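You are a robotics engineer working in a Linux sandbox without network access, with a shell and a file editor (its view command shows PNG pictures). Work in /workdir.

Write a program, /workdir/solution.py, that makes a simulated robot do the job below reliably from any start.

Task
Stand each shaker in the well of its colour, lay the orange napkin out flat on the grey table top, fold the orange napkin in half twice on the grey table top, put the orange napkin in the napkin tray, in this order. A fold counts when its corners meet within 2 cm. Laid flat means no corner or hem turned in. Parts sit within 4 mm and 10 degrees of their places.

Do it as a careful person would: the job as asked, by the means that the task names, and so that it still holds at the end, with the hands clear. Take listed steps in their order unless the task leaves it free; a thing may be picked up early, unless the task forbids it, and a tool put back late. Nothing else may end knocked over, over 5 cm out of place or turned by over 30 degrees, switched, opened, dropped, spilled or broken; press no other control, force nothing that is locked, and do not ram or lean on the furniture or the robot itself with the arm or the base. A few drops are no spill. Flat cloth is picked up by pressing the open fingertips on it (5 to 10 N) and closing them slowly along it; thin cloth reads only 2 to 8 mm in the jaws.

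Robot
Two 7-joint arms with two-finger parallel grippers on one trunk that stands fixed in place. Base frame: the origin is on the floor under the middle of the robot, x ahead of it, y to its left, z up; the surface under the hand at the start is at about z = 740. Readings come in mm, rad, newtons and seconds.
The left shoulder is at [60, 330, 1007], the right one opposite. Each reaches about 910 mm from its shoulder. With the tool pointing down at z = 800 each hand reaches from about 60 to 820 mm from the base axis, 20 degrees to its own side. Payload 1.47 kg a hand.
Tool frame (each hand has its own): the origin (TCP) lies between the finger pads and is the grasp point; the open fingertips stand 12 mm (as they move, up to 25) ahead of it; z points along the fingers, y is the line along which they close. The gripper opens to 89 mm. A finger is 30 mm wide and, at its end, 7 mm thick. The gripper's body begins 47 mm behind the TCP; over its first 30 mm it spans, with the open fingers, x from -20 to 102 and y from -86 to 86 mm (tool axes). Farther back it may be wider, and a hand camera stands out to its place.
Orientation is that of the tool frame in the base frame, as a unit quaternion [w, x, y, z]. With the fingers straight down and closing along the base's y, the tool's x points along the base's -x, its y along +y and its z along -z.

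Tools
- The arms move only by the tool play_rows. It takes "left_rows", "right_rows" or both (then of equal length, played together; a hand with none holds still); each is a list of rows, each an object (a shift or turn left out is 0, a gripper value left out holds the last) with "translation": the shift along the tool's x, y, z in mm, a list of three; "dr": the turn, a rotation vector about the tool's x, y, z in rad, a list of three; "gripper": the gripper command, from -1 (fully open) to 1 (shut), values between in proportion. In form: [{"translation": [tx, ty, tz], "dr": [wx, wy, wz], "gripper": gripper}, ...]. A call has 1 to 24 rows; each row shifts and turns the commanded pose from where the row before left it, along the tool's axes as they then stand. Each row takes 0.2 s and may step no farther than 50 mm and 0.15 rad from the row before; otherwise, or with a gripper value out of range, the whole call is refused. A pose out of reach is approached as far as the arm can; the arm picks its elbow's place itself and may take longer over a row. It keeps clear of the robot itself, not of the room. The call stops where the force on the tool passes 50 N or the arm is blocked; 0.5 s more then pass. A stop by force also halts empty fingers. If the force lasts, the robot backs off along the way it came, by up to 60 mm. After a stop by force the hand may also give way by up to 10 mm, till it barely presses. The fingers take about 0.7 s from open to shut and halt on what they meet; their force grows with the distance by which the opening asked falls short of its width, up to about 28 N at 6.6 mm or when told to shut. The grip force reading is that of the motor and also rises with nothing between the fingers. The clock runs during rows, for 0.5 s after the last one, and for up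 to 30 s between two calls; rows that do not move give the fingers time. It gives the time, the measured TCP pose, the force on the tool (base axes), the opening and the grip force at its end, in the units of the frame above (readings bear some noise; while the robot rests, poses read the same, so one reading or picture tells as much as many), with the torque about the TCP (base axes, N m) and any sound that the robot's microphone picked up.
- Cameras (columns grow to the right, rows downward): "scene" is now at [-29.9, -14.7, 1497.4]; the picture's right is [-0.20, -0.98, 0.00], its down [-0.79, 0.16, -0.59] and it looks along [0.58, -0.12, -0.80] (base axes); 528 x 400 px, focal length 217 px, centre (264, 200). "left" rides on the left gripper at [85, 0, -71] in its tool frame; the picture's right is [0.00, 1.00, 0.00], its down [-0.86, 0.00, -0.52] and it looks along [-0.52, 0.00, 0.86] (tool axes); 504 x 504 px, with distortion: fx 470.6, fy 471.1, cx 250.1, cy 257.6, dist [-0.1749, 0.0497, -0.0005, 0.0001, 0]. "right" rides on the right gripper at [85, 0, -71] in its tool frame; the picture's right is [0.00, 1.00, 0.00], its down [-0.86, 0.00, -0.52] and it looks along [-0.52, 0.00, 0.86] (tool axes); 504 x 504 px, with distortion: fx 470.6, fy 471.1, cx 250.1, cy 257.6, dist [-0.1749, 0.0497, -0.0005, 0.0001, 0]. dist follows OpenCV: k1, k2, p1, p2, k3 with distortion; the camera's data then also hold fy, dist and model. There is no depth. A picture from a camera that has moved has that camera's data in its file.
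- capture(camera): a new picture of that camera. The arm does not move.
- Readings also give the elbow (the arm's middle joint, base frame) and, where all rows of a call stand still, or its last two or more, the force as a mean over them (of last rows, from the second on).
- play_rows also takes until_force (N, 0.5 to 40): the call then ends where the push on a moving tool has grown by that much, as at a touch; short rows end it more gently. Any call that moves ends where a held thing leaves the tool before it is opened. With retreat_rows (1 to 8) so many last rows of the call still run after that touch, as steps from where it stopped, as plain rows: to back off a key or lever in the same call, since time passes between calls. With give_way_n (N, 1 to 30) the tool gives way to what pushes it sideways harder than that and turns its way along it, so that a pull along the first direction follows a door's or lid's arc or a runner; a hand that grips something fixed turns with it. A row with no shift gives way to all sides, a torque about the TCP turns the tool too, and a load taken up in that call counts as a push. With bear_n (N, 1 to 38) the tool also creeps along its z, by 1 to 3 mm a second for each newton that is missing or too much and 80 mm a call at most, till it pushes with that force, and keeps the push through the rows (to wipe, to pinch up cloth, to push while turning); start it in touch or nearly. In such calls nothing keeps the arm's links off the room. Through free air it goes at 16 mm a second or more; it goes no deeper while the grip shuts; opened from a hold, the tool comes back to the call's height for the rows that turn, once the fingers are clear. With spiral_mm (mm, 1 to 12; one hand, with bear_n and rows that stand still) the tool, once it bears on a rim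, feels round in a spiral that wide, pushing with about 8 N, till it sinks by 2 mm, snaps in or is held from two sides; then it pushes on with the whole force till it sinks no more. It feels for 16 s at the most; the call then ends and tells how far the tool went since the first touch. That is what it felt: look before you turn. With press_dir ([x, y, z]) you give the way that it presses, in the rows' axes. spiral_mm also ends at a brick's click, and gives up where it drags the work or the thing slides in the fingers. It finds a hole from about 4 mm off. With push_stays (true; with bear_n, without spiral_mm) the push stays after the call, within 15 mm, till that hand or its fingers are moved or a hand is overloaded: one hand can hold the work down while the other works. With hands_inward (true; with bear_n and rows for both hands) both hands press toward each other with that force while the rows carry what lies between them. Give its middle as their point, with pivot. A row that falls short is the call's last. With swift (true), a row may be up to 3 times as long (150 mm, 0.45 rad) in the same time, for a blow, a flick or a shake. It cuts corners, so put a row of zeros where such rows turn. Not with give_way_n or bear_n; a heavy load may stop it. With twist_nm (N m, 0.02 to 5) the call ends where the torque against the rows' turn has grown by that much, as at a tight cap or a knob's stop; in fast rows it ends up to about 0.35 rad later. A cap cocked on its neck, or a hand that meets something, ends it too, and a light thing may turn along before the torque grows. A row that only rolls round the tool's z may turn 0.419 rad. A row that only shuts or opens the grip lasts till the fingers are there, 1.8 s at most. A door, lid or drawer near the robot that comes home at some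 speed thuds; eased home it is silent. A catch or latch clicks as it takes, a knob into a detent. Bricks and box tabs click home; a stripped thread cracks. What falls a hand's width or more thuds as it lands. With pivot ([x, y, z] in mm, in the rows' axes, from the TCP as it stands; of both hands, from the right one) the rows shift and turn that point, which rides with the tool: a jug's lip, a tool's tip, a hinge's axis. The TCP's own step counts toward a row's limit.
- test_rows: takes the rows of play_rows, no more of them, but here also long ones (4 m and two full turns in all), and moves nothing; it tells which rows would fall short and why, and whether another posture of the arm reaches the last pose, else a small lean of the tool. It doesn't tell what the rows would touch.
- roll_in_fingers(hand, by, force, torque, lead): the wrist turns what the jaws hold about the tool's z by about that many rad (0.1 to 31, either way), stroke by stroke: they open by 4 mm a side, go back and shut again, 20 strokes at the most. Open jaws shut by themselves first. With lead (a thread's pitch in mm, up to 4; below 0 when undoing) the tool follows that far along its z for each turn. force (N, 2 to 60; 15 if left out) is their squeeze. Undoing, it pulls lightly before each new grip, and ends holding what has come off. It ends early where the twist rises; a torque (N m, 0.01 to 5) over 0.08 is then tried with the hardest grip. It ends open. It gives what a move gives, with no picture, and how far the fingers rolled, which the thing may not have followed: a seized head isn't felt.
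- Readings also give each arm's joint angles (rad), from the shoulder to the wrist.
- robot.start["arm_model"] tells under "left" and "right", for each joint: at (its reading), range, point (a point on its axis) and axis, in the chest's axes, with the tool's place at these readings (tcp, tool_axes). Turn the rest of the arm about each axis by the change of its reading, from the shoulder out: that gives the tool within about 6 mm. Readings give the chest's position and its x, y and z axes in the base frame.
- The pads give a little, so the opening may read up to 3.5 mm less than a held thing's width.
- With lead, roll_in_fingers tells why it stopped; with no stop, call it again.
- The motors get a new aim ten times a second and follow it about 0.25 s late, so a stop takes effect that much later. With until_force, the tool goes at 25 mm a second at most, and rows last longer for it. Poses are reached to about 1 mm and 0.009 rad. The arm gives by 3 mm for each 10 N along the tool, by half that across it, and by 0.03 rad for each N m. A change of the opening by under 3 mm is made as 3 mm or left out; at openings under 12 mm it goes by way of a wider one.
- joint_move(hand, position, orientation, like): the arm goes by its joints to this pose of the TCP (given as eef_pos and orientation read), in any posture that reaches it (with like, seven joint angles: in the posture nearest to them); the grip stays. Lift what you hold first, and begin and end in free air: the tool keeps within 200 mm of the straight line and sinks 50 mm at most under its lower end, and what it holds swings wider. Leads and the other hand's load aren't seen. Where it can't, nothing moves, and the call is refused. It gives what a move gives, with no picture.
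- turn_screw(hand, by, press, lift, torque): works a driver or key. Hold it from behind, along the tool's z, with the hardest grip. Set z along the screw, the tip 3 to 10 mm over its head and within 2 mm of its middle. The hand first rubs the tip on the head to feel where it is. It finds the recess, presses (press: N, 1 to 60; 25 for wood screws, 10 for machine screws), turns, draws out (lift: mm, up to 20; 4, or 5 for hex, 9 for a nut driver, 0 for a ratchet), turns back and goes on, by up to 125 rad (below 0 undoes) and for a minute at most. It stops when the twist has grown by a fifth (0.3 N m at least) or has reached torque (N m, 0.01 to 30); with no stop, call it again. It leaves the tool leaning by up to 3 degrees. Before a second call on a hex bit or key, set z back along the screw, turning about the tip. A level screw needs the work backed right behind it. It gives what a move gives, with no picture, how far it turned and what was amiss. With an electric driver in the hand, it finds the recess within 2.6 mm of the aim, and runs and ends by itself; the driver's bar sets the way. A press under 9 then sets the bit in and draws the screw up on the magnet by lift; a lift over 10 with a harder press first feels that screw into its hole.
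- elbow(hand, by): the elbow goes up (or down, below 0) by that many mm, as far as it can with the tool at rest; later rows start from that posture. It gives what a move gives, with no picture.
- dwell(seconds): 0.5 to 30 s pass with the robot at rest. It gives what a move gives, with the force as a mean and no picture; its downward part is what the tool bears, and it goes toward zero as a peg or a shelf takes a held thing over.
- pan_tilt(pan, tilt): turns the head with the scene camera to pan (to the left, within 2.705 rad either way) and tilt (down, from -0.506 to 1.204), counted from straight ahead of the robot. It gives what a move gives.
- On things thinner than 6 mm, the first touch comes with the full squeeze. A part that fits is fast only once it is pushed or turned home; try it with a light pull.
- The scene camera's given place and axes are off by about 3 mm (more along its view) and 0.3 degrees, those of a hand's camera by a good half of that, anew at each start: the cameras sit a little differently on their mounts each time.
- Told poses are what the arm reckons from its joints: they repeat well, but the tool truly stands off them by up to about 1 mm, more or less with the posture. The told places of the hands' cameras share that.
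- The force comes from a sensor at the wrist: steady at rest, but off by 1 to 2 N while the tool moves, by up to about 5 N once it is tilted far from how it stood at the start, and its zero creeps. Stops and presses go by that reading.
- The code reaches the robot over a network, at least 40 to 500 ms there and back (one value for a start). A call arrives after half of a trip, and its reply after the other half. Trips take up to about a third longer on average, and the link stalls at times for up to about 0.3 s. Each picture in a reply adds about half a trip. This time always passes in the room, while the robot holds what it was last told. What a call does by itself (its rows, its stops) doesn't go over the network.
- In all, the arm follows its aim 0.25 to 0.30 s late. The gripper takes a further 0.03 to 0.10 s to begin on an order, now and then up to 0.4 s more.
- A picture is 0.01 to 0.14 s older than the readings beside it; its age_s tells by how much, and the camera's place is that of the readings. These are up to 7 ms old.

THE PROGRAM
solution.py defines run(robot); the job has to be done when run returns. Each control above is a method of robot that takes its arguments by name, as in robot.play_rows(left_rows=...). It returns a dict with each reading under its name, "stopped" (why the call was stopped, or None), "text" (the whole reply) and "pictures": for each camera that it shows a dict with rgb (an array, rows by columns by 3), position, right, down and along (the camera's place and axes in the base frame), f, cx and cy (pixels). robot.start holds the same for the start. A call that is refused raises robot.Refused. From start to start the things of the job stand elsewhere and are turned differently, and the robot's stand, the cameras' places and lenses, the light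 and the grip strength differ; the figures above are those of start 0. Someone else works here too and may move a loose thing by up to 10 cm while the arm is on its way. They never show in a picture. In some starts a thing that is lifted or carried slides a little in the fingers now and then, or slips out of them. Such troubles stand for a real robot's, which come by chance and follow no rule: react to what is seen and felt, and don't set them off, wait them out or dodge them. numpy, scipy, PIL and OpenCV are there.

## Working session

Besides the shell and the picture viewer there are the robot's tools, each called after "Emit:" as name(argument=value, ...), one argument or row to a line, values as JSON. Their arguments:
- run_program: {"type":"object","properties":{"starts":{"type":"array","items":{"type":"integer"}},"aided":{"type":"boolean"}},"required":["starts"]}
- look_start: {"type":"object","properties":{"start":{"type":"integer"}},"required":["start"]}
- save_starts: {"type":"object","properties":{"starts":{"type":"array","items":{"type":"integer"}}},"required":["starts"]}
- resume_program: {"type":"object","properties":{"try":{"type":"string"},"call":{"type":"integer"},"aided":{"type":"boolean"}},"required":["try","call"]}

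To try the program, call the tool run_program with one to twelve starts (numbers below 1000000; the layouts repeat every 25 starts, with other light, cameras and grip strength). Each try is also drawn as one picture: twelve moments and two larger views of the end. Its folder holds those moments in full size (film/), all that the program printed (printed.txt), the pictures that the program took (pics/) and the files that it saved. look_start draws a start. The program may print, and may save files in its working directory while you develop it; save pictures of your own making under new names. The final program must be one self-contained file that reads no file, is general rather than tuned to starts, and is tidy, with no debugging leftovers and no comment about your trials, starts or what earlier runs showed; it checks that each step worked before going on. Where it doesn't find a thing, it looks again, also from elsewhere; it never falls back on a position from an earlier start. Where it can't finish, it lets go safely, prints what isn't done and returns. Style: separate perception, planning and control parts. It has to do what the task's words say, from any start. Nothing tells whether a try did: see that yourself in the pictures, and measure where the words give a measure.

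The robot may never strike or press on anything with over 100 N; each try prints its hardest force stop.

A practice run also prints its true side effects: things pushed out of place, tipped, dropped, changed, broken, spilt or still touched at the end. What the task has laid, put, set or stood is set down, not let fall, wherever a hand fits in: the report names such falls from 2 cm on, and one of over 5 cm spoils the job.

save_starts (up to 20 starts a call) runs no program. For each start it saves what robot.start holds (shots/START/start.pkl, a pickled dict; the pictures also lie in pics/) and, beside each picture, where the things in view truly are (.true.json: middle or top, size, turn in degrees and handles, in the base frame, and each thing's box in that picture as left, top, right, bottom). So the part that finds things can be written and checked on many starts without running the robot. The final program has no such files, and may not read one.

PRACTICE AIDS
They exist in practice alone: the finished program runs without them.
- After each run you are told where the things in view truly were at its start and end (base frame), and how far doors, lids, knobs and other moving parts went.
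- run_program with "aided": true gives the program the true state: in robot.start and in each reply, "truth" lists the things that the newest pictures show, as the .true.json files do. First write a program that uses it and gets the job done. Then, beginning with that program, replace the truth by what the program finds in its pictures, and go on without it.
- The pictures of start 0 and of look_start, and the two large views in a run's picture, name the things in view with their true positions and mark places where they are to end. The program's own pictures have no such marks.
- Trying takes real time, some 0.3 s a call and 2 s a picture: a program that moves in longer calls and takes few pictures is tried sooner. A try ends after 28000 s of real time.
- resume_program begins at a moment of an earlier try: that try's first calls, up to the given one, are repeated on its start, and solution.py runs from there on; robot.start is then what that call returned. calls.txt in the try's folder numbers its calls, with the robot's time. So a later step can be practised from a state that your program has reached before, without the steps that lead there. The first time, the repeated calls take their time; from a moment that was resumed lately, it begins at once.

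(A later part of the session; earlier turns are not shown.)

```bash
cd /workdir && cat src/d_plan.py src/f_control.py
```

```text
# ======================================================================================================
# Planning
# ======================================================================================================

SHOULDERS = {"left": np.array([60.0, 330.0, 1007.0]), "right": np.array([60.0, -330.0, 1007.0])}
SIDES = {"left": 1.0, "right": -1.0}
ARM_LENGTH, WRIST_OFFSET, WRIST_TO_TCP = 648.8, 76.0, 247.0
GRASP_DEPTH = 7.0                       # the TCP lies this far under a shaker's cap
PICK_GAP, RELEASE_GAP = 60.0, 44.0
LOOK_RISE = 70.0                        # a shaker is looked at from this far above the grasp
LOOK_BACK = 52.0                        # a well is looked at from this far before it
CARRY_LEVELS = (TRAY_RIM + 9.0, WELL_FLOOR + SHAKER_HEIGHT + 11.0)   # heights of a carried shaker's foot
TILTS = np.radians([20, 30, 38, 45, 52])
LYING_TILT = -0.44                      # of the tool as it takes a lying shaker; it then turns by a right angle
WIDE_GAP = 82.0


@dataclass
class World:
    """What is known of the things on the table."""
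    table: Table = None
    stand: Slab = None
    tray: Slab = None
    bare: np.ndarray = field(default_factory=lambda: np.ones(SURVEY_GRID.shape))    # see bare_table
    standing: dict = field(default_factory=dict)        # colour -> centre of the cap
    lying: dict = field(default_factory=dict)           # colour -> Slab
    stand_shift: np.ndarray = field(default_factory=lambda: np.zeros(2))    # by which the hands have slid the stand
    stand_turn: float = 0.0                             # and turned it
    napkin: np.ndarray = None                           # its middle
    work_area: Slab = None                              # where it is spread; points away from the robot
    tried: list = field(default_factory=list)           # where the corners lie by which it was last to be hung
    slides: int = 0                                     # made since it was last laid down
    touch_ups: list = field(default_factory=list)       # likewise
    hangs: int = 0                                      # made since it was last folded
    creases: list = field(default_factory=list)         # the directions in which the creases of its folds face
    hem_pressed: bool = False                           # since the second fold
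    misses: int = 0                                     # of the pinch that is due
    chance: np.random.Generator = field(default_factory=lambda: np.random.default_rng(0))

    @property
    def folds(self):
        return len(self.creases)

    def leads_to_creases(self, direction):
        """How nearly a direction points to the side or corner at which the folded napkin is closed; zero if it is open."""
        return direction @ unit(np.sum([np.zeros(2)] + self.creases, axis=0))

    def laid_down(self, middle, tried=()):
        """The napkin has been hung and laid down anew."""
        self.napkin, self.tried, self.slides, self.touch_ups, self.creases = middle, list(tried), 0, [], []

    def is_home(self, colour):
        cap = self.standing.get(colour)
        return cap is not None and norm(cap[:2] - well_of(self.stand, colour)) < 6.0

    def floor(self, xy):
        """The height over the table of the surface at this place."""
        return TRAY_FLOOR - TABLE_Z if self.tray.distance(xy) < 0 else 0.0

    def clearance(self, points, skip=()):
        """The least distance from these points to the wall and to anything that stands on the table."""
        xy, z = points[..., :2], points[..., 2]
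        columns = [(np.abs(self.tray.distance(xy) + TRAY_WALL / 2) - TRAY_WALL / 2, TRAY_RIM)]
        columns += [(slab.distance(xy), slab.top) for name, slab in {"stand": self.stand, **self.lying}.items()
                    if name not in skip]
        columns += [(np.linalg.norm(xy - cap[:2], axis=-1) - SHAKER_RADIUS, cap[2])
                    for name, cap in self.standing.items() if name not in skip]
        gaps = [np.hypot(np.maximum(side, 0), np.maximum(z - top, 0)) + np.minimum(np.maximum(side, z - top), 0)
                for side, top in columns]
        return float(np.min(gaps + [self.table.to_wall(xy)]))


@lru_cache(maxsize=None)
def gripper_points(gap):
    """Points on the gripper's surface in the tool frame."""
    clouds = []
    for low, high in gripper_boxes(gap):
        step = 6.0 if high[2] > -48 and high[1] - low[1] < 40 else 14.0
        cloud = np.stack(np.meshgrid(*[np.linspace(a, b, int((b - a) / step) + 2) for a, b in zip(low, high)]), -1)
        cloud = cloud.reshape(-1, 3)
        clouds.append(cloud[(np.isclose(cloud, low) | np.isclose(cloud, high)).any(1) & (cloud[:, 2] > -170)])
    return np.vstack(clouds)


def gripper_clearance(world, position, frame, gap, skip=()):
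    return world.clearance(position + gripper_points(gap) @ frame.T, skip)


def reach_margin(hand, position, frame):
    """How much farther the arm could stretch at this pose."""
    to_shoulder = SHOULDERS[hand] - (position - WRIST_TO_TCP * frame[:, 2])
    along = to_shoulder @ frame[:, 2]
    return ARM_LENGTH - math.hypot(along, norm(to_shoulder - along * frame[:, 2]) - WRIST_OFFSET)


def outward_yaw(hand, xy):
    return azimuth(np.asarray(xy)[:2] - SHOULDERS[hand][:2])


def pose_cost(world, hand, position, frame, gap, skip, rise):
    """How awkward a pose is that is approached from above; infinite if it is out of reach or too tight."""
    margin = min(reach_margin(hand, position + lift * UP, frame) for lift in (0.0, rise))
    if margin < 8.0:
        return math.inf
    room = gripper_clearance(world, position, frame, gap, skip)
    if room < 1.0:
        return math.inf
    swing = wrap(azimuth(frame[:, 0]) - outward_yaw(hand, position))
    return 0.5 * swing ** 2 + 3.0 * max(0.0, 1 - room / 10.0) ** 2 + 3.0 * max(0.0, 1 - margin / 40.0) ** 2


def shaker_rims(centre, axis):
    """Points on both rims of a shaker."""
    across = unit(np.cross(axis, (0.3, 0.5, 0.7)))
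    return np.array([centre + end * SHAKER_HEIGHT * axis + SHAKER_RADIUS * turn_matrix(k * math.pi / 6 * axis) @ across
                     for end in (-0.5, 0.5) for k in range(12)])


def is_free(world, colour, poses, load, gap, room):
    """Whether the gripper and its load, points in the tool frame, keep this room on a way through these poses."""
    points = np.vstack([gripper_points(gap), load])
    for (start, frame), (end, last) in zip(poses, poses[1:]):
        turn = turn_vector(frame.T @ last)
        for share in np.linspace(0, 1, int(norm(end - start) / 10 + norm(turn) * 8) + 2):
            if world.clearance(start + share * (end - start) + points @ (frame @ turn_matrix(share * turn)).T, (colour,)) < room:
                return False
    return True


def free_spots(world, near):
    """Bare places within easy reach of both hands, the nearest first."""
    spots = Grid((440, -180), (680, 180), 30.0).xy.reshape(-1, 2)
    spots = [spot for spot in spots[SURVEY_GRID.read(world.bare, spots) > 45.0]
             if norm(spot - world.napkin) > 170.0 and world.clearance(at_height(spot, TABLE_Z)) > 50.0]
    return sorted(spots, key=lambda spot: norm(spot - near))


# ---- standing shakers --------------------------------------------------------------------------------

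def best_yaw(world, hand, cap, tilt, gap, skip):
    """The cheapest way to have the fingers round a shaker with its cap here: (cost, yaw)."""
    outward = outward_yaw(hand, cap)
    return min((pose_cost(world, hand, cap - GRASP_DEPTH * UP, tool_frame(yaw, tilt), gap, skip, LOOK_RISE), yaw)
               for yaw in outward + np.radians(np.arange(-70, 71, 10)))


@dataclass
class Transfer:
    """How one hand takes a standing shaker and sets it down."""
    cost: float
    hand: str
    tilt: float
    pick_yaw: float
    place_yaw: float
    target: np.ndarray      # where its cap is to be


def plan_transfer(world, colour, target):
    """The best transfer of a standing shaker to where its cap shall be, or None."""
    best = None
    for hand, tilt in product(HANDS, TILTS):
        pick_cost, pick_yaw = best_yaw(world, hand, world.standing[colour], tilt, PICK_GAP, (colour,))
        place_cost, place_yaw = best_yaw(world, hand, target, tilt, RELEASE_GAP, (colour,))
        crossing = max(0.0, -SIDES[hand] * (world.standing[colour][1] + target[1]) / 2)
        cost = pick_cost + place_cost + 1.5 * tilt ** 2 + crossing / 100.0
        if cost < (best.cost if best else math.inf):
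            best = Transfer(cost, hand, float(tilt), pick_yaw, place_yaw, target)
    return best


def plan_aside(world, colour):
    """A transfer of a standing shaker to a free spot of the table, or None."""
    spots = free_spots(world, world.standing[colour][:2])[:3]
    return next(filter(None, (plan_transfer(world, colour, at_height(spot, TABLE_Z + SHAKER_HEIGHT)) for spot in spots)), None)


def seated_cap(stand, colour):
    return at_height(well_of(stand, colour), WELL_FLOOR + SHAKER_HEIGHT)


def well_in_reach(stand, colour, margin=16.0):
    cap = seated_cap(stand, colour)
    return any(reach_margin(hand, cap - GRASP_DEPTH * UP, tool_frame(outward_yaw(hand, cap), TILTS[-1])) > margin
               for hand in HANDS)


def plan_carry(world, colour, start, plan):
    """The lowest free way for a held shaker, as tool poses; the last but one is where its well is looked at."""
    before = plan.target[:2] - LOOK_BACK * heading(plan.place_yaw)
    side = left_of(unit(before - start[:2]))
    yaws = (plan.pick_yaw, (plan.pick_yaw + plan.place_yaw) / 2, plan.place_yaw, plan.place_yaw)
    ways = [[(at_height(xy, level + SHAKER_HEIGHT - GRASP_DEPTH), tool_frame(yaw, plan.tilt)) for xy, yaw in
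             zip((start, (start[:2] + before) / 2 + bend * side, before, plan.target), yaws)]
            for level in CARRY_LEVELS for bend in (0, 40, -40, 80, -80)]
    load = shaker_rims((GRASP_DEPTH - SHAKER_HEIGHT / 2) * UP, UP) @ tool_frame(0.0, plan.tilt)
    return next((way for way in ways if is_free(world, colour, way, load, 2 * SHAKER_RADIUS, 8.0)), ways[5])


# ---- lying shakers -----------------------------------------------------------------------------------

@dataclass
class Carry:
    """How one hand takes a lying shaker: the first pose is the grasp, the last that at which it is set down."""
    hand: str
    width: float            # of the shaker between the fingers
    poses: list


def cap_ends(shaker):
    """The two ways in which a lying shaker may point, each as a Slab that runs from foot to cap."""
    return [shaker.moved(FILLING_OFFSET * heading(shaker.yaw + flip), flip) for flip in (0.0, math.pi)]


def carry_options(world, colour, shaker, hand, grasp, width, tilts, end_height):
    """Free carries from this grasp to free spots; the tool goes from the first tilt to the second."""
    position, frame = grasp
    swing = wrap(azimuth(frame[:, 0]) - outward_yaw(hand, position))
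    if abs(swing) > 2.75 or pose_cost(world, hand, position, frame, min(width + 24, WIDE_GAP), (colour,), LOOK_RISE) == math.inf:
        return
    centre = at_height(shaker.centre, shaker.top - SHAKER_RADIUS)
    offset = (centre - position) @ frame
    load = (shaker_rims(centre, at_height(heading(shaker.yaw), 0.0)) - position) @ frame
    for level, spot, aside in product((TABLE_Z + 62.0, TABLE_Z + 125.0), free_spots(world, shaker.centre), (0.0, 0.6, -0.6)):
        yaw = outward_yaw(hand, spot) + aside
        stops = [(at_height(shaker.centre, level), frame),
                 (at_height((shaker.centre + spot) / 2, level), tool_frame(yaw + (swing - aside) / 2, tilts[0] / 2)),
                 (at_height(spot, level), tool_frame(yaw)),
                 (at_height(spot, TABLE_Z + 62.0), tool_frame(yaw, tilts[1])),
                 (at_height(spot, TABLE_Z + end_height), tool_frame(yaw, tilts[1]))]
        poses = [(place - axes @ offset, axes) for place, axes in stops]
        if is_free(world, colour, poses[::-1], load, width, 5.0):
            yield abs(swing), Carry(hand, width, [grasp] + poses)
            return


def plan_stand_up(world, colour, shaker):
    """Take a lying shaker from its cap's side and turn it upright; None if that cannot be done."""
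    grasp = at_height(shaker.point(12.0), shaker.top - 4.0), tool_frame(shaker.yaw, LYING_TILT)
    options = [option for hand in HANDS for option in carry_options(
        world, colour, shaker, hand, grasp, 2 * SHAKER_RADIUS, (LYING_TILT, LYING_TILT + math.pi / 2), SHAKER_HEIGHT / 2)]
    return min(options, key=lambda option: option[0])[1] if options else None


def plan_relay(world, colour):
    """Take a lying shaker across or by its ends, and lay it down in the open; None if that cannot be done."""
    shaker = world.lying[colour]
    for tilt, quarter, hand in product((0.0, 0.35, 0.7), range(4), HANDS):
        frame = tool_frame(shaker.yaw + quarter * math.pi / 2, tilt)
        width = SHAKER_HEIGHT if quarter % 2 else 2 * SHAKER_RADIUS
        grasp = at_height(shaker.centre, shaker.top - SHAKER_RADIUS) - (11.0 + 5.0 * tilt) * frame[:, 2], frame
        for swing, carry in carry_options(world, colour, shaker, hand, grasp, width, (tilt, tilt), SHAKER_RADIUS):
            if swing < 1.7:
                return carry
    return None


# ---- stand -------------------------------------------------------------------------------------------

def stand_and_load(world):
    return ("stand", *(colour for colour, cap in world.standing.items() if world.stand.distance(cap) < 0))


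def stand_has_room(world, shift, turn):
    outline = np.vstack([world.stand.moved(share * shift, share * turn).outline() for share in (0.33, 0.66, 1.0)])
    fresh = outline[world.stand.distance(outline) > 20.0]
    return (world.clearance(at_height(outline, TABLE_Z), stand_and_load(world)) > 8.0
            and np.all(SURVEY_GRID.read(world.bare, fresh) > 0.0))


def plan_stand_grip(world, shift, turn):
    """The hand and its two poses that slide the stand by its near end, or None."""
    stand = world.stand
    flip = math.pi * (heading(stand.yaw) @ stand.centre < 0)
    options = []
    for hand, tilt in product(HANDS, TILTS):
        height = TABLE_Z + 4.0 + tip_length(STAND_SIZE[1]) * math.cos(tilt) + 16.0 * math.sin(tilt)
        start, end = ((at_height(slab.centre - (STAND_SIZE[0] / 2 - 12.0) * heading(slab.yaw + flip), height),
                       tool_frame(slab.yaw + flip, tilt)) for slab in (stand, stand.moved(shift, turn)))
        cost = pose_cost(world, hand, *start, WIDE_GAP, ("stand",), LOOK_RISE)
        cost += pose_cost(world, hand, *end, WIDE_GAP, stand_and_load(world), LOOK_RISE)
        options.append((cost, hand, start, end))
    cost, *grip = min(options, key=lambda option: option[0])
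    return grip if cost < math.inf else None


def plan_stand_shift(world):
    """The least (shift, turn) of the stand that brings its empty wells within reach, or None."""
    empty = [colour for colour in COLOURS if not world.is_home(colour)]
    shifts = product(Grid((-120, -100), (20, 100), 10.0).xy.reshape(-1, 2), np.radians(np.arange(-24, 25, 4)))
    for shift, turn in sorted(shifts, key=lambda pair: norm(pair[0]) + 100 * abs(pair[1])):
        moved = world.stand.moved(shift, turn)
        if (all(well_in_reach(moved, colour, 26.0) for colour in empty) and stand_has_room(world, shift, turn)
                and plan_stand_grip(world, shift, turn)):
            return shift, float(turn)
    return None


# ======================================================================================================
# Control
# ======================================================================================================

EASY_POSTURE = [0.0, 0.0, 0.0, 1.8, 0.0, 1.3, 0.0]      # elbow up, wrist in the middle of its range
REST = {"left": camera_pose((400, 400, 1230)), "right": camera_pose((400, -400, 1230))}
TRAVEL_Z = TABLE_Z + 130.0                              # above this the fingers pass over everything


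@dataclass
class Step:
    """A waypoint of one hand; what is None stays as it is. It takes at least so many rows."""
    position: np.ndarray = None
    frame: np.ndarray = None
    gap: float = None
    rows: int = 1


class Arms:
    """The robot's hands and cameras, moved in terms of base-frame poses."""

    def __init__(self, robot):
        self.robot = robot
        self.readings = dict(robot.start)
        self.tints = {}

    def _take(self, reply):
        self.readings.update(reply)
        return reply

    def pose(self, hand):
        w, x, y, z = self.readings[hand + "_orientation"]
        return np.array(self.readings[hand + "_eef_pos"], float), Rotation.from_quat([x, y, z, w]).as_matrix()

    def position(self, hand):
        return self.pose(hand)[0]

    def gap(self, hand):
        return self.readings[hand + "_finger_gap"]

    def force(self, hand):
        return np.array(self.readings[hand + "_contact_force"], float)

    def look(self, camera):
        """A new picture, with the camera's colour cast taken out."""
        data = self._take(self.robot.capture(camera=camera))["pictures"][camera]
        picture = Picture(data, self.pose(camera), self.gap(camera)) if camera in HANDS else Picture(data)
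        if camera not in self.tints:
            self.tints[camera] = picture.table_tint().astype(np.float32)
        picture.rgb /= self.tints[camera]
        return picture

    def _rows(self, ways, pace):
        """Rows for each hand's list of steps; the hands reach their n-th steps together."""
        poses = {hand: self.pose(hand) for hand in ways}
        rows = {hand: [] for hand in ways}
        for steps in zip_longest(*ways.values(), fillvalue=Step()):
            legs, count = {}, 1
            for hand, step in zip(ways, steps):
                position, frame = poses[hand]
                shift = np.zeros(3) if step.position is None else step.position - position
                turn = np.zeros(3) if step.frame is None else turn_vector(frame.T @ step.frame)
                legs[hand] = (frame, shift, turn, step.gap)
                poses[hand] = (position + shift, frame @ turn_matrix(turn))
                count = max(count, step.rows, math.ceil(norm(shift) / pace), math.ceil(norm(turn) / 0.14))
            for hand, (frame, shift, turn, gap) in legs.items():
                for k in range(count):
                    row = {"translation": ((frame @ turn_matrix(turn * k / count)).T @ shift / count).tolist(),
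                           "dr": (turn / count).tolist()}
                    if gap is not None:
                        row["gripper"] = float(np.clip(1 - 2 * gap / FULL_GAP, -1, 1))
                    rows[hand].append(row)
        return rows

    def move(self, ways, pace=48.0, **options):
        """Play {hand: [Step, ...]} at up to pace mm a row. Returns why it was stopped, or None."""
        rows = self._rows(ways, pace)
        for first in range(0, len(next(iter(rows.values()))), 24):
            batch = {hand + "_rows": rows[hand][first:first + 24] for hand in rows}
            stopped = self._take(self.robot.play_rows(**batch, **options))["stopped"]
            if stopped:
                return stopped
        return None

    def is_at(self, hand, position, frame, within=5.0):
        now, axes = self.pose(hand)
        return norm(now - position) < within and norm(turn_vector(axes.T @ frame)) < 0.06

    def can_reach(self, hand, position, frame):
        """Whether the arm gets there from its present posture."""
        now, axes = self.pose(hand)
        row = {"translation": (axes.T @ (position - now)).tolist(), "dr": turn_vector(axes.T @ frame).tolist()}
        return "fall short" not in self.robot.test_rows(**{hand + "_rows": [row]})["text"]

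    def swing(self, hand, position, frame):
        """Go by the joints into an easy posture; for free air only."""
        x, y, z, w = Rotation.from_matrix(frame).as_quat()
        try:
            self._take(self.robot.joint_move(hand=hand, position=[float(v) for v in position],
                                             orientation=[float(v) for v in (w, x, y, z)], like=EASY_POSTURE))
        except self.robot.Refused as refusal:
            raise Trouble(f"the {hand} arm cannot get there: {refusal}") from refusal

    def travel(self, goals, gap=None, descent=0.0):
        """Take empty hands to {hand: (position, frame)} over the things on the table, able to descend so far from there."""
        ways = {}
        for hand, (position, frame) in goals.items():
            now = self.position(hand)
            ways[hand] = [Step(at_height(now, max(now[2], TRAVEL_Z))),
                          Step(at_height(position, max(position[2], TRAVEL_Z)), frame, gap), Step(position)]
        self.move(ways)
        for hand, (position, frame) in goals.items():
            if not self.is_at(hand, position, frame) or descent and not self.can_reach(hand, position - descent * UP, frame):
                now = self.position(hand)
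                self.move({hand: [Step(at_height(now, max(now[2], TRAVEL_Z + 60)))]})
                self.swing(hand, at_height(position, max(position[2], TRAVEL_Z + 60)), frame)
                self.move({hand: [Step(position, frame, gap)]})
                if not self.is_at(hand, position, frame):
                    raise Trouble(f"the {hand} hand fell short of {np.round(position)}")

    def rest(self, *hands):
        away = {hand: REST[hand] for hand in hands or HANDS if not self.is_at(hand, *REST[hand])}
        if away:
            self.travel(away, FULL_GAP)

    def settle(self, hand, position, frame):
        """Come to rest at a pose, as exactly as the arm allows."""
        for _ in range(3):
            self.move({hand: [Step(position, frame), Step(rows=2)]}, pace=25.0)
            if norm(self.position(hand) - position) < 0.35:
                break

    def feel_down(self, hand, z, force):
        """Go down to this height, or till the hand meets something. Returns whether it did."""
        return bool(self.move({hand: [Step(at_height(self.position(hand), z))]}, pace=4.0, until_force=force))

    def set_gap(self, gap, *hands):
        self.move({hand: [Step(gap=gap)] for hand in hands})

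    def down_in_tool(self, hand):
        return (self.pose(hand)[1].T @ -UP).tolist()

    def fingertips(self, hand):
        position, frame = self.pose(hand)
        return position + tip_length(self.gap(hand)) * frame[:, 2]

    def yaw(self, hand):
        return azimuth(self.pose(hand)[1][:, 0])

    def make_way(self, hand, xy):
        """Rest this hand well to its side of a place where the other is going to work."""
        position, frame = REST[hand]
        goal = np.array([position[0], SIDES[hand] * max(abs(position[1]), SIDES[hand] * xy[1] + 280.0), position[2]])
        if not self.is_at(hand, goal, frame):
            self.travel({hand: (goal, frame)}, FULL_GAP)

    def hover(self, strokes):
        """Bring the fingers over their strokes, where their cameras see the cloth below."""
        self.travel({hand: (at_height(stroke.start, TRAVEL_Z), stroke.frame) for hand, stroke in strokes.items()},
                    max(stroke.gaps[0] for stroke in strokes.values()), TRAVEL_Z - TABLE_Z - 20.0)

    def touch_down(self, strokes, floor=0.0):
        """Lower the fingertips onto the cloth where their strokes start."""
        poses = {hand: fingertip_pose(stroke.start, floor + 12.0, stroke.frame) for hand, stroke in strokes.items()}
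        self.move({hand: [Step(position + 16 * UP, frame, strokes[hand].gaps[0]), Step(position, rows=2)]
                   for hand, (position, frame) in poses.items()})
        for hand, pose in poses.items():
            if not self.is_at(hand, *pose):
                raise Trouble(f"the {hand} hand does not get down to the cloth")
            self.feel_down(hand, TABLE_Z + 10.0, 3.0)

    def rub(self, strokes, force):
        """Run the strokes slowly, with the fingertips pressed down by this force."""
        count = math.ceil(max(max(abs(s.gaps[1] - s.gaps[0]), norm(s.end - s.start)) for s in strokes.values()) / 6.5)
        ways = {hand: [Step(rows=4)] for hand in strokes}
        for (hand, stroke), share in product(strokes.items(), np.linspace(0, 1, count + 1)[1:]):
            gap = np.interp(share, (0, 1), stroke.gaps)
            # Opening fingers draw back, so the hand follows them down. A row that only works the grip
            # would last till the fingers stand still, hence the slight rise.
            rise = 0.02 * count * share - max(tip_length(stroke.gaps[0]) - tip_length(gap), 0.0)
            ways[hand].append(Step(self.position(hand) + at_height(share * (stroke.end - stroke.start), rise), gap=gap))
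        self.move({hand: way + [Step(rows=4)] for hand, way in ways.items()}, bear_n=force, press_dir=self.down_in_tool(next(iter(strokes))))

    def holds(self, hand, width):
        return abs(self.gap(hand) - width) < 5.0

    def is_gripping(self, hand):
        return self.gap(hand) > 20.0 and self.readings[hand + "_grasp_force"] > 8.0

    def holds_cloth(self, hand, least=0.3):
        return least < self.gap(hand) < 16.0

    def carry_cloth(self, waypoints, pace):
        """Take the cloth through a list of {hand: (position, frame)}; the hands must arrive with it."""
        stopped = self.move({hand: [Step(*waypoint[hand]) for waypoint in waypoints] for hand in waypoints[0]}, pace)
        for hand, pose in waypoints[-1].items():
            if not self.holds_cloth(hand):
                raise Trouble(f"the napkin has slipped from the {hand} hand")
        for hand, pose in waypoints[-1].items():
            if not self.is_at(hand, *pose, within=14.0):
                raise Trouble(f"the {hand} hand has fallen short with the napkin: {stopped}")

    def lift(self, height, *hands):
        self.move({hand: [Step(self.position(hand) + height * UP)] for hand in hands}, pace=15.0)
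```

```bash
cd /workdir && cat src/g_shakers.py src/i_run.py exp/dbg.py exp/r1.py build.sh ed.py
```

```text
# ======================================================================================================
# The job's steps
# ======================================================================================================

SURVEYS = (     # places of the hands' cameras; each further set is used only while something is missing
    ({"left": (410, 110, 1270), "right": (410, -310, 1270)}, {"left": (720, 110, 1270), "right": (700, -320, 1270)}),
    ({"left": (540, 320, 1290), "right": (540, -60, 1290)}, {"left": (700, 380, 1270), "right": (690, -90, 1270)}),
)


def other_hand(hand):
    return HANDS[1 - HANDS.index(hand)]


def interpret(world, above, slanted):
    """Renew what is known from pictures of the whole table. Returns the names of what they do not show."""
    world.table = world.table or find_table(above)
    if world.table is None:
        return ["table's edge"]
    found = {"stand": find_stand(above), "tray": find_tray(above, world.table), "napkin": find_napkin(above)}
    missing = [name for name, thing in found.items() if thing is None]
    for name in found.keys() - missing:
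        setattr(world, name, found[name])
    if world.stand is None:
        return missing
    world.standing = name_shakers(above + [slanted], standing_caps(above, world.table, world.stand), world.standing)
    lying = {colour: find_lying(above, colour, world.table, world.stand) for colour in COLOURS if colour not in world.standing}
    world.lying = {colour: shaker for colour, shaker in lying.items() if shaker}
    world.bare = bare_table(above + [slanted], world.table, [slab for slab in (world.stand, world.tray) if slab], world.bare)
    return missing + [f"{colour} shaker" for colour, shaker in lying.items() if not shaker]


def survey(arms, world):
    """Look over the whole table, from more places if anything is not seen. Returns the names of what is missing."""
    arms.rest()
    slanted, above = arms.look("scene"), []
    for stations in SURVEYS:
        for station in stations:
            arms.travel({hand: camera_pose(place) for hand, place in station.items()}, FULL_GAP)
            above += [arms.look(hand) for hand in station]
        missing = interpret(world, above, slanted)
        if not missing:
            break
    return missing


# ---- shakers -----------------------------------------------------------------------------------------

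def grip_rigid(arms, hand, position, frame, width, name):
    """From above this pose, lower the open fingers round a thing and shut them on it."""
    arms.move({hand: [Step(position + 42 * UP, frame)]})
    if arms.feel_down(hand, position[2], 4.0):
        raise Trouble(f"the fingers met something on their way round the {name}")
    arms.move({hand: [Step(gap=width + 4), Step(gap=0.0), Step()]})
    if not arms.holds(hand, width):
        raise Trouble(f"the {name} is not in the fingers")


def set_down(arms, hand, z):
    """Lower the held shaker till it rests, at about this height of the TCP, and leave it."""
    arms.move({hand: [Step(at_height(arms.position(hand), min(arms.position(hand)[2], z + 22.0)))]}, pace=25.0)
    arms.feel_down(hand, z - 12.0, 4.0)
    arms.set_gap(arms.gap(hand) + 12.0, hand)
    arms.lift(50.0, hand)


def grasp_shaker(arms, world, colour, plan):
    """Take a standing shaker after a close look at it."""
    hand, cap, frame = plan.hand, world.standing.pop(colour), tool_frame(plan.pick_yaw, plan.tilt)
    arms.rest(other_hand(hand))
    arms.travel({hand: (cap + (LOOK_RISE - GRASP_DEPTH) * UP, frame)}, PICK_GAP)
    caps = find_caps(arms.look(hand), Grid.around(cap, 24, 0.5), cap[2])
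    if not caps:
        raise Trouble(f"the {colour} shaker is not where it stood")
    grip_rigid(arms, hand, at_height(caps[0][1], cap[2] - GRASP_DEPTH), frame, 2 * SHAKER_RADIUS, f"{colour} shaker")


def held_cap(arms, hand, picture, colour):
    cap = measure_cap(picture, arms.position(hand) + GRASP_DEPTH * UP, 12)
    if cap is None or not arms.holds(hand, 2 * SHAKER_RADIUS):
        raise Trouble(f"the {colour} shaker has left the fingers")
    return cap


def seat_shaker(arms, world, colour, hand, height_error):
    """From the place before its well, look at the well and at the held shaker and put the one in the other."""
    picture = arms.look(hand)
    picture.place[2] -= height_error
    position, frame = arms.pose(hand)
    foot_to_tcp = position - held_cap(arms, hand, picture, colour) + SHAKER_HEIGHT * UP
    well = measure_ring(picture, well_of(world.stand, colour), colour)
    if well is None:
        raise Trouble(f"the {colour} well is not where it was")
    arms.move({hand: [Step(at_height(well + foot_to_tcp[:2], position[2]))]}, pace=25.0)
    arms.settle(hand, at_height(well, STAND_TOP + 5) + foot_to_tcp, frame)
    floor = WELL_FLOOR + foot_to_tcp[2]
    arms.feel_down(hand, floor - 6, 4.0)
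    for search in ({}, {"spiral_mm": 4.0}):
        if arms.position(hand)[2] > floor + 8:
            arms.move({hand: [Step(rows=8)]}, bear_n=8.0, press_dir=arms.down_in_tool(hand), **search)
    if arms.position(hand)[2] > floor + 8:
        raise Trouble(f"the {colour} shaker does not enter its well")
    arms.set_gap(RELEASE_GAP, hand)
    arms.lift(40.0, hand)
    world.standing[colour] = at_height(well, WELL_FLOOR + SHAKER_HEIGHT)


def bring_home(arms, world, colour, plan):
    """Carry a standing shaker to its well; if it cannot be seated, it is put back."""
    hand, cap = plan.hand, world.standing[colour]
    grasp_shaker(arms, world, colour, plan)
    start = arms.position(hand)
    way = [Step(*pose) for pose in plan_carry(world, colour, start, plan)[:-1]]
    height_error = held_cap(arms, hand, arms.look(hand), colour)[2] - cap[2]
    try:
        arms.move({hand: way + [Step()]}, pace=30.0)
        seat_shaker(arms, world, colour, hand, height_error)
    except Trouble:
        if arms.holds(hand, 2 * SHAKER_RADIUS):
            arms.move({hand: [Step(at_height(arms.position(hand), way[-1].position[2]))] + way[::-1]}, pace=30.0)
            set_down(arms, hand, start[2])
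        raise


def put_aside(arms, world, colour, plan):
    """Stand a shaker on a free spot of the table."""
    grasp_shaker(arms, world, colour, plan)
    way = plan_carry(world, colour, arms.position(plan.hand), plan)
    if arms.move({plan.hand: [Step(*pose) for pose in way]}, pace=30.0):
        raise Trouble(f"the {colour} shaker has not got to the free spot")
    set_down(arms, plan.hand, plan.target[2] - GRASP_DEPTH)


def carry_lying(arms, colour, carry):
    grip_rigid(arms, carry.hand, *carry.poses[0], carry.width, f"{colour} shaker")
    if arms.move({carry.hand: [Step(*pose) for pose in carry.poses[1:-1]]}, pace=30.0):
        raise Trouble(f"the {colour} shaker has not got to the free spot")
    set_down(arms, carry.hand, carry.poses[-1][0][2])


def hover_over(arms, carry):
    position, frame = carry.poses[0]
    arms.rest(other_hand(carry.hand))
    arms.travel({carry.hand: (position + LOOK_RISE * UP, frame)}, min(carry.width + 24.0, WIDE_GAP))


def stand_up(arms, world, colour):
    """Find the cap of a lying shaker and turn it upright; one that lies badly is first laid down in the open."""
    for shaker in cap_ends(world.lying[colour]):
        if carry := plan_stand_up(world, colour, shaker):
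            hover_over(arms, carry)
            face = lying_cap(arms.look(carry.hand), shaker)
            if face is not None:
                shift = at_height(face - shaker.point(SHAKER_HEIGHT / 2), 0.0)
                carry.poses[:2] = [(position + shift, frame) for position, frame in carry.poses[:2]]
                return carry_lying(arms, colour, carry)
    carry = plan_relay(world, colour)
    if carry is None:
        raise Trouble(f"the {colour} shaker lies where no hand can take it")
    hover_over(arms, carry)
    return carry_lying(arms, colour, carry)


def slide_stand(arms, world, shift, turn):
    """Take the stand by its near end and slide it over the table."""
    grip = plan_stand_grip(world, shift, turn)
    if grip is None:
        raise Trouble("the stand cannot be slid")
    hand, start, end = grip
    arms.rest(other_hand(hand))
    arms.travel({hand: (start[0] + LOOK_RISE * UP, start[1])}, WIDE_GAP)
    grip_rigid(arms, hand, *start, STAND_SIZE[1], "stand")
    stopped = arms.move({hand: [Step(*end, rows=16)]}, pace=6.0, until_force=20.0)
    share = norm(arms.position(hand) - start[0]) / norm(end[0] - start[0]) if stopped else 1.0
    world.stand_shift, world.stand_turn = world.stand_shift + share * shift, world.stand_turn + share * turn
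    arms.set_gap(WIDE_GAP, hand)
    arms.lift(70.0, hand)
    if stopped:
        raise Trouble("the stand has met something")


def seat_standing_shakers(arms, world):
    """Seat the shakers, those of the far wells first; one that cannot go straight to its well is set aside."""
    while todo := [colour for colour in COLOURS if not world.is_home(colour)]:
        todo.sort(key=lambda c: -min(norm(well_of(world.stand, c) - shoulder[:2]) for shoulder in SHOULDERS.values()))
        astray = [colour for colour in todo if world.stand.distance(world.standing[colour]) < 0]
        plans = ((c, plan_transfer(world, c, seated_cap(world.stand, c))) for c in ([] if astray else todo))
        if chosen := next(((colour, plan) for colour, plan in plans if plan), None):
            bring_home(arms, world, *chosen)
            continue
        plans = ((colour, plan_aside(world, colour)) for colour in astray or todo)
        if chosen := next(((colour, plan) for colour, plan in plans if plan), None):
            return put_aside(arms, world, *chosen)
        raise Trouble("no hand can take the shakers that are left")
    return None


def shaker_round(arms, world):
    """Look, and do what is due next for the shakers. Returns whether they are all home."""
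    if missing := survey(arms, world):
        raise Trouble("not in view: " + ", ".join(missing))
    todo = [colour for colour in COLOURS if not world.is_home(colour)]
    if world.lying:
        stand_up(arms, world, next(iter(world.lying)))
    elif not all(well_in_reach(world.stand, colour) for colour in todo):
        shift = plan_stand_shift(world)
        if shift is None:
            raise Trouble("the far wells cannot be brought within reach")
        slide_stand(arms, world, *shift)
    elif todo:
        seat_standing_shakers(arms, world)
    elif norm(world.stand_shift) > 8.0 or abs(world.stand_turn) > 0.05:
        slide_stand(arms, world, -world.stand_shift, -world.stand_turn)
    else:
        return True
    return False


def free_hands(arms):
    """Set down whatever rigid thing a hand still holds, and draw the hands up."""
    for hand in HANDS:
        if arms.position(hand)[2] < TRAVEL_Z + 30.0:
            if arms.is_gripping(hand):
                arms.feel_down(hand, TABLE_Z + 24.0, 4.0)
            arms.set_gap(max(arms.gap(hand) + 12.0, RELEASE_GAP), hand)
            arms.lift(50.0, hand)


def stand_shakers(arms, world):
    for _ in range(16):
        try:
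            if shaker_round(arms, world):
                return
        except Trouble as trouble:
            print(f"Trying again: {trouble}")
            free_hands(arms)
    raise Trouble("the shakers do not all get into their wells")




# ---- the whole job -----------------------------------------------------------------------------------

def run(robot):
    arms, world = Arms(robot), World()
    steps = [(stand_shakers, "standing each shaker in its well"),
             (do_napkin, "laying the napkin flat, folding it twice and putting it in the tray"),
             (stand_shakers, "checking that the shakers are still in their wells")]
    try:
        for hand in HANDS:
            with suppress(Trouble):
                arms.swing(hand, *REST[hand])
        while steps:
            steps[0][0](arms, world)
            steps.pop(0)
        arms.rest()
    except (Trouble, robot.Refused) as trouble:
        print(f"Giving up: {trouble}. Not done: " + "; ".join(what for _, what in steps))
        for hand in HANDS:
            arms.set_gap(FULL_GAP if arms.position(hand)[2] > TRAVEL_Z else RELEASE_GAP, hand)
        arms.lift(60.0, *HANDS)


import functools, inspect, traceback
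_ARMS = [None]
CAP = 800
class Cap(BaseException): pass
def print(*a):
    with open('log.txt', 'a') as f:
        f.write(('%6.1f ' % _ARMS[0].readings['t'] if _ARMS[0] else '') + ' '.join(str(x) for x in a) + '\n')
def dsave(name, im):
    im = np.asarray(im)
    if im.dtype != np.uint8:
        im = (np.clip(im, 0, 1) * 255).astype(np.uint8)
    if im.ndim == 3:
        im = im[..., ::-1]
    cv2.imwrite(name, im[::-1, ::-1])
np.set_printoptions(suppress=True, precision=1, linewidth=250, legacy='1.25')
def tr(arms, label=''):
    for t in arms.readings.get('truth') or []:
        if t['name'] == 'orange napkin':
            c = np.array(t['own_corners'])
            D = lambda i, j: int(round(norm(c[i] - c[j])))
            print('   TRUTH', label, c.astype(int).tolist(), t.get('lies_open'), t.get('top_z'), 'sides', [D(k, (k + 1) % 4) for k in range(4)], 'diag', D(0, 2), D(1, 3))
            return c
def st(arms, label):
    print(label, arms.readings.get('stopped'), *[(h[0], arms.position(h), arms.gap(h), arms.force(h)) for h in HANDS])
def draw(n, name, s=1.0):
    im=(np.clip(n.colours,0,1)*255).astype(np.uint8)[::-1,::-1,::-1].copy()
    def px(p):
        c=(np.array(p[:2])-n.grid.low)/n.grid.step
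        return int(round((n.grid.shape[1]-1-c[1])*s)),int(round((n.grid.shape[0]-1-c[0])*s))
    for p in n.outline[::4]: cv2.circle(im,px(p),0,(255,255,0),-1)
    for p in n.quad.corners: cv2.circle(im,px(p),2,(255,0,0),-1)
    for c in n.corners:
        cv2.line(im,px(c.tip+4*c.outward),px(c.tip+15*c.outward),(0,255,0) if c.sharpness>.4 else (0,0,255),1)
        cv2.putText(im,'%d'%(math.exp(-c.doubt)*100),px(c.tip+22*c.outward+[0,8]),0,0.4,(0,0,0),1)
    r0, c0 = np.array(px(n.outline.max(0) + 45))[::-1].clip(0); r1, c1 = np.array(px(n.outline.min(0) - 45))[::-1]
    im = im[r0:r1, c0:c1].copy()
    cv2.putText(im, name[:-4], (2, 12), 0, 0.45, (255, 0, 0), 1)
    cv2.imwrite(name, im)
_init0 = Arms.__init__
def _init(self, robot):
    _init0(self, robot); _ARMS[0] = self; self.calls = 0; self.t0 = robot.start['t']
Arms.__init__ = _init
_take0 = Arms._take
def _take(self, reply):
    self.calls += 1
    if reply.get('t', 0) > self.t0 + CAP: raise Cap()
    s = reply.get('stopped')
    r = _take0(self, reply)
    if s and 'changed by as much' not in s: print('   STOPPED', s[:200])
    if 'short' in reply.get('text', ''): print('   SHORT', [l[:260] for l in reply['text'].split('\n') if 'short' in l])
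    return r
Arms._take = _take
_n0 = Napkin.__init__
def _n(self, *a, **k):
    _n0(self, *a, **k)
    who = inspect.stack()[1].function
    name = 'n%04d%s.png' % (_ARMS[0].readings['t'], '' if who == 'view_napkin' else 'c' if who != '<listcomp>' else 'lr'[int(self.eye[1] < self.centre[1])] + 'c')
    draw(self, name)
    print('  ', name, 'area %.3f' % self.spread, 'cut' if self.cut_off else '', 'len', self.quad.lengths, 'gaps', self.corner_gaps(), 'dents', self.dents(), 'rum %d' % self.rumpling(), 'mid', self.quad.centre,
          [(c.tip.round().astype(int).tolist(), round(c.doubt, 2)) for c in self.corners if c.doubt < .8])
    if inspect.stack()[1].function == 'view_napkin': tr(_ARMS[0])
Napkin.__init__ = _n
def _trace(name, result=False):
    f = globals().get(name)
    if f is None: return
    @functools.wraps(f)
    def g(*a, **k):
        if not result: print('>', name, 'call', _ARMS[0].calls, [x for x in a if isinstance(x, (str, int, float, TouchUp))])
        r = f(*a, **k)
        if result: print('=', name, str(r).replace('\n', '')[:420])
        return r
    globals()[name] = g
for _f in 'stand_shakers bring_home slide_stand stand_up put_aside hang_and_lay take_corner touch_up bend_back slide_napkin draw_out let_go make_fold flip_over press_hem put_in_tray'.split(): _trace(_f)
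for _f in 'survey find_tray plan_work_area plan_stand_retreat plan_spread pull_taut without_camera_error corner_shift corner_flaws plan_touch_ups hem_crossing trailing_angle'.split(): _trace(_f, True)
_rub0 = Arms.rub
def _rub(self, strokes, force):
    _rub0(self, strokes, force)
    print('   rub', *[(h[0], s.gaps, self.position(h), self.gap(h), self.force(h)) for h, s in strokes.items()])
Arms.rub = _rub
_cc0 = Arms.carry_cloth
def _cc(self, waypoints, pace):
    try: _cc0(self, waypoints, pace)
    finally: print('   carry', *[(h[0], self.position(h) - p[0], self.gap(h)) for h, p in waypoints[-1].items()])
Arms.carry_cloth = _cc
import os
RUN = int(os.path.basename(os.getcwd())[:3]) if os.path.basename(os.getcwd())[:3].isdigit() else 0
def snap(arms, hand, label):
    arms.look(hand); print(label, 'gap', arms.gap(hand)); tr(arms, label)
_ta0 = trailing_angle
def trailing_angle(picture, pinch, ahead):
    r = _ta0(picture, pinch, ahead); c = tr(_ARMS[0], 'tow %s' % pinch)
    if c is not None: print('   true angle %.2f' % wrap(azimuth(pinch - c.mean(0)[:2]) - azimuth(ahead)))
    return r
_run0 = run
def run(robot):
    try:
        if robot.start['t'] < 1:
            return _run0(robot)
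        arms, world = Arms(robot), World()
        survey(arms, world)
        do_napkin(arms, world)
        arms.rest()
    except BaseException as t:
        print('TROUBLE', traceback.format_exc()[-700:])
#!/bin/bash
cd /workdir; cat src/[a-y]_*.py "$@" > solution.py; python3 -m py_compile solution.py; date
def sub(p, a, b, n=1):
    s=open(p).read(); assert s.count(a)>=1, (p,a); open(p,'w').write(s.replace(a,b) if n==0 else s.replace(a,b,n))
def between(p, a, b, new):
    s=open(p).read(); i=s.index(a); j=s.index(b,i) if b else len(s); open(p,'w').write(s[:i]+new+s[j:])
H,B,C,D,E,F,G,K=['/workdir/src/'+n for n in 'a_head.py b_percep.py c_napkin.py d_plan.py e_clothplan.py f_control.py g_shakers.py h_cloth.py'.split()]
```

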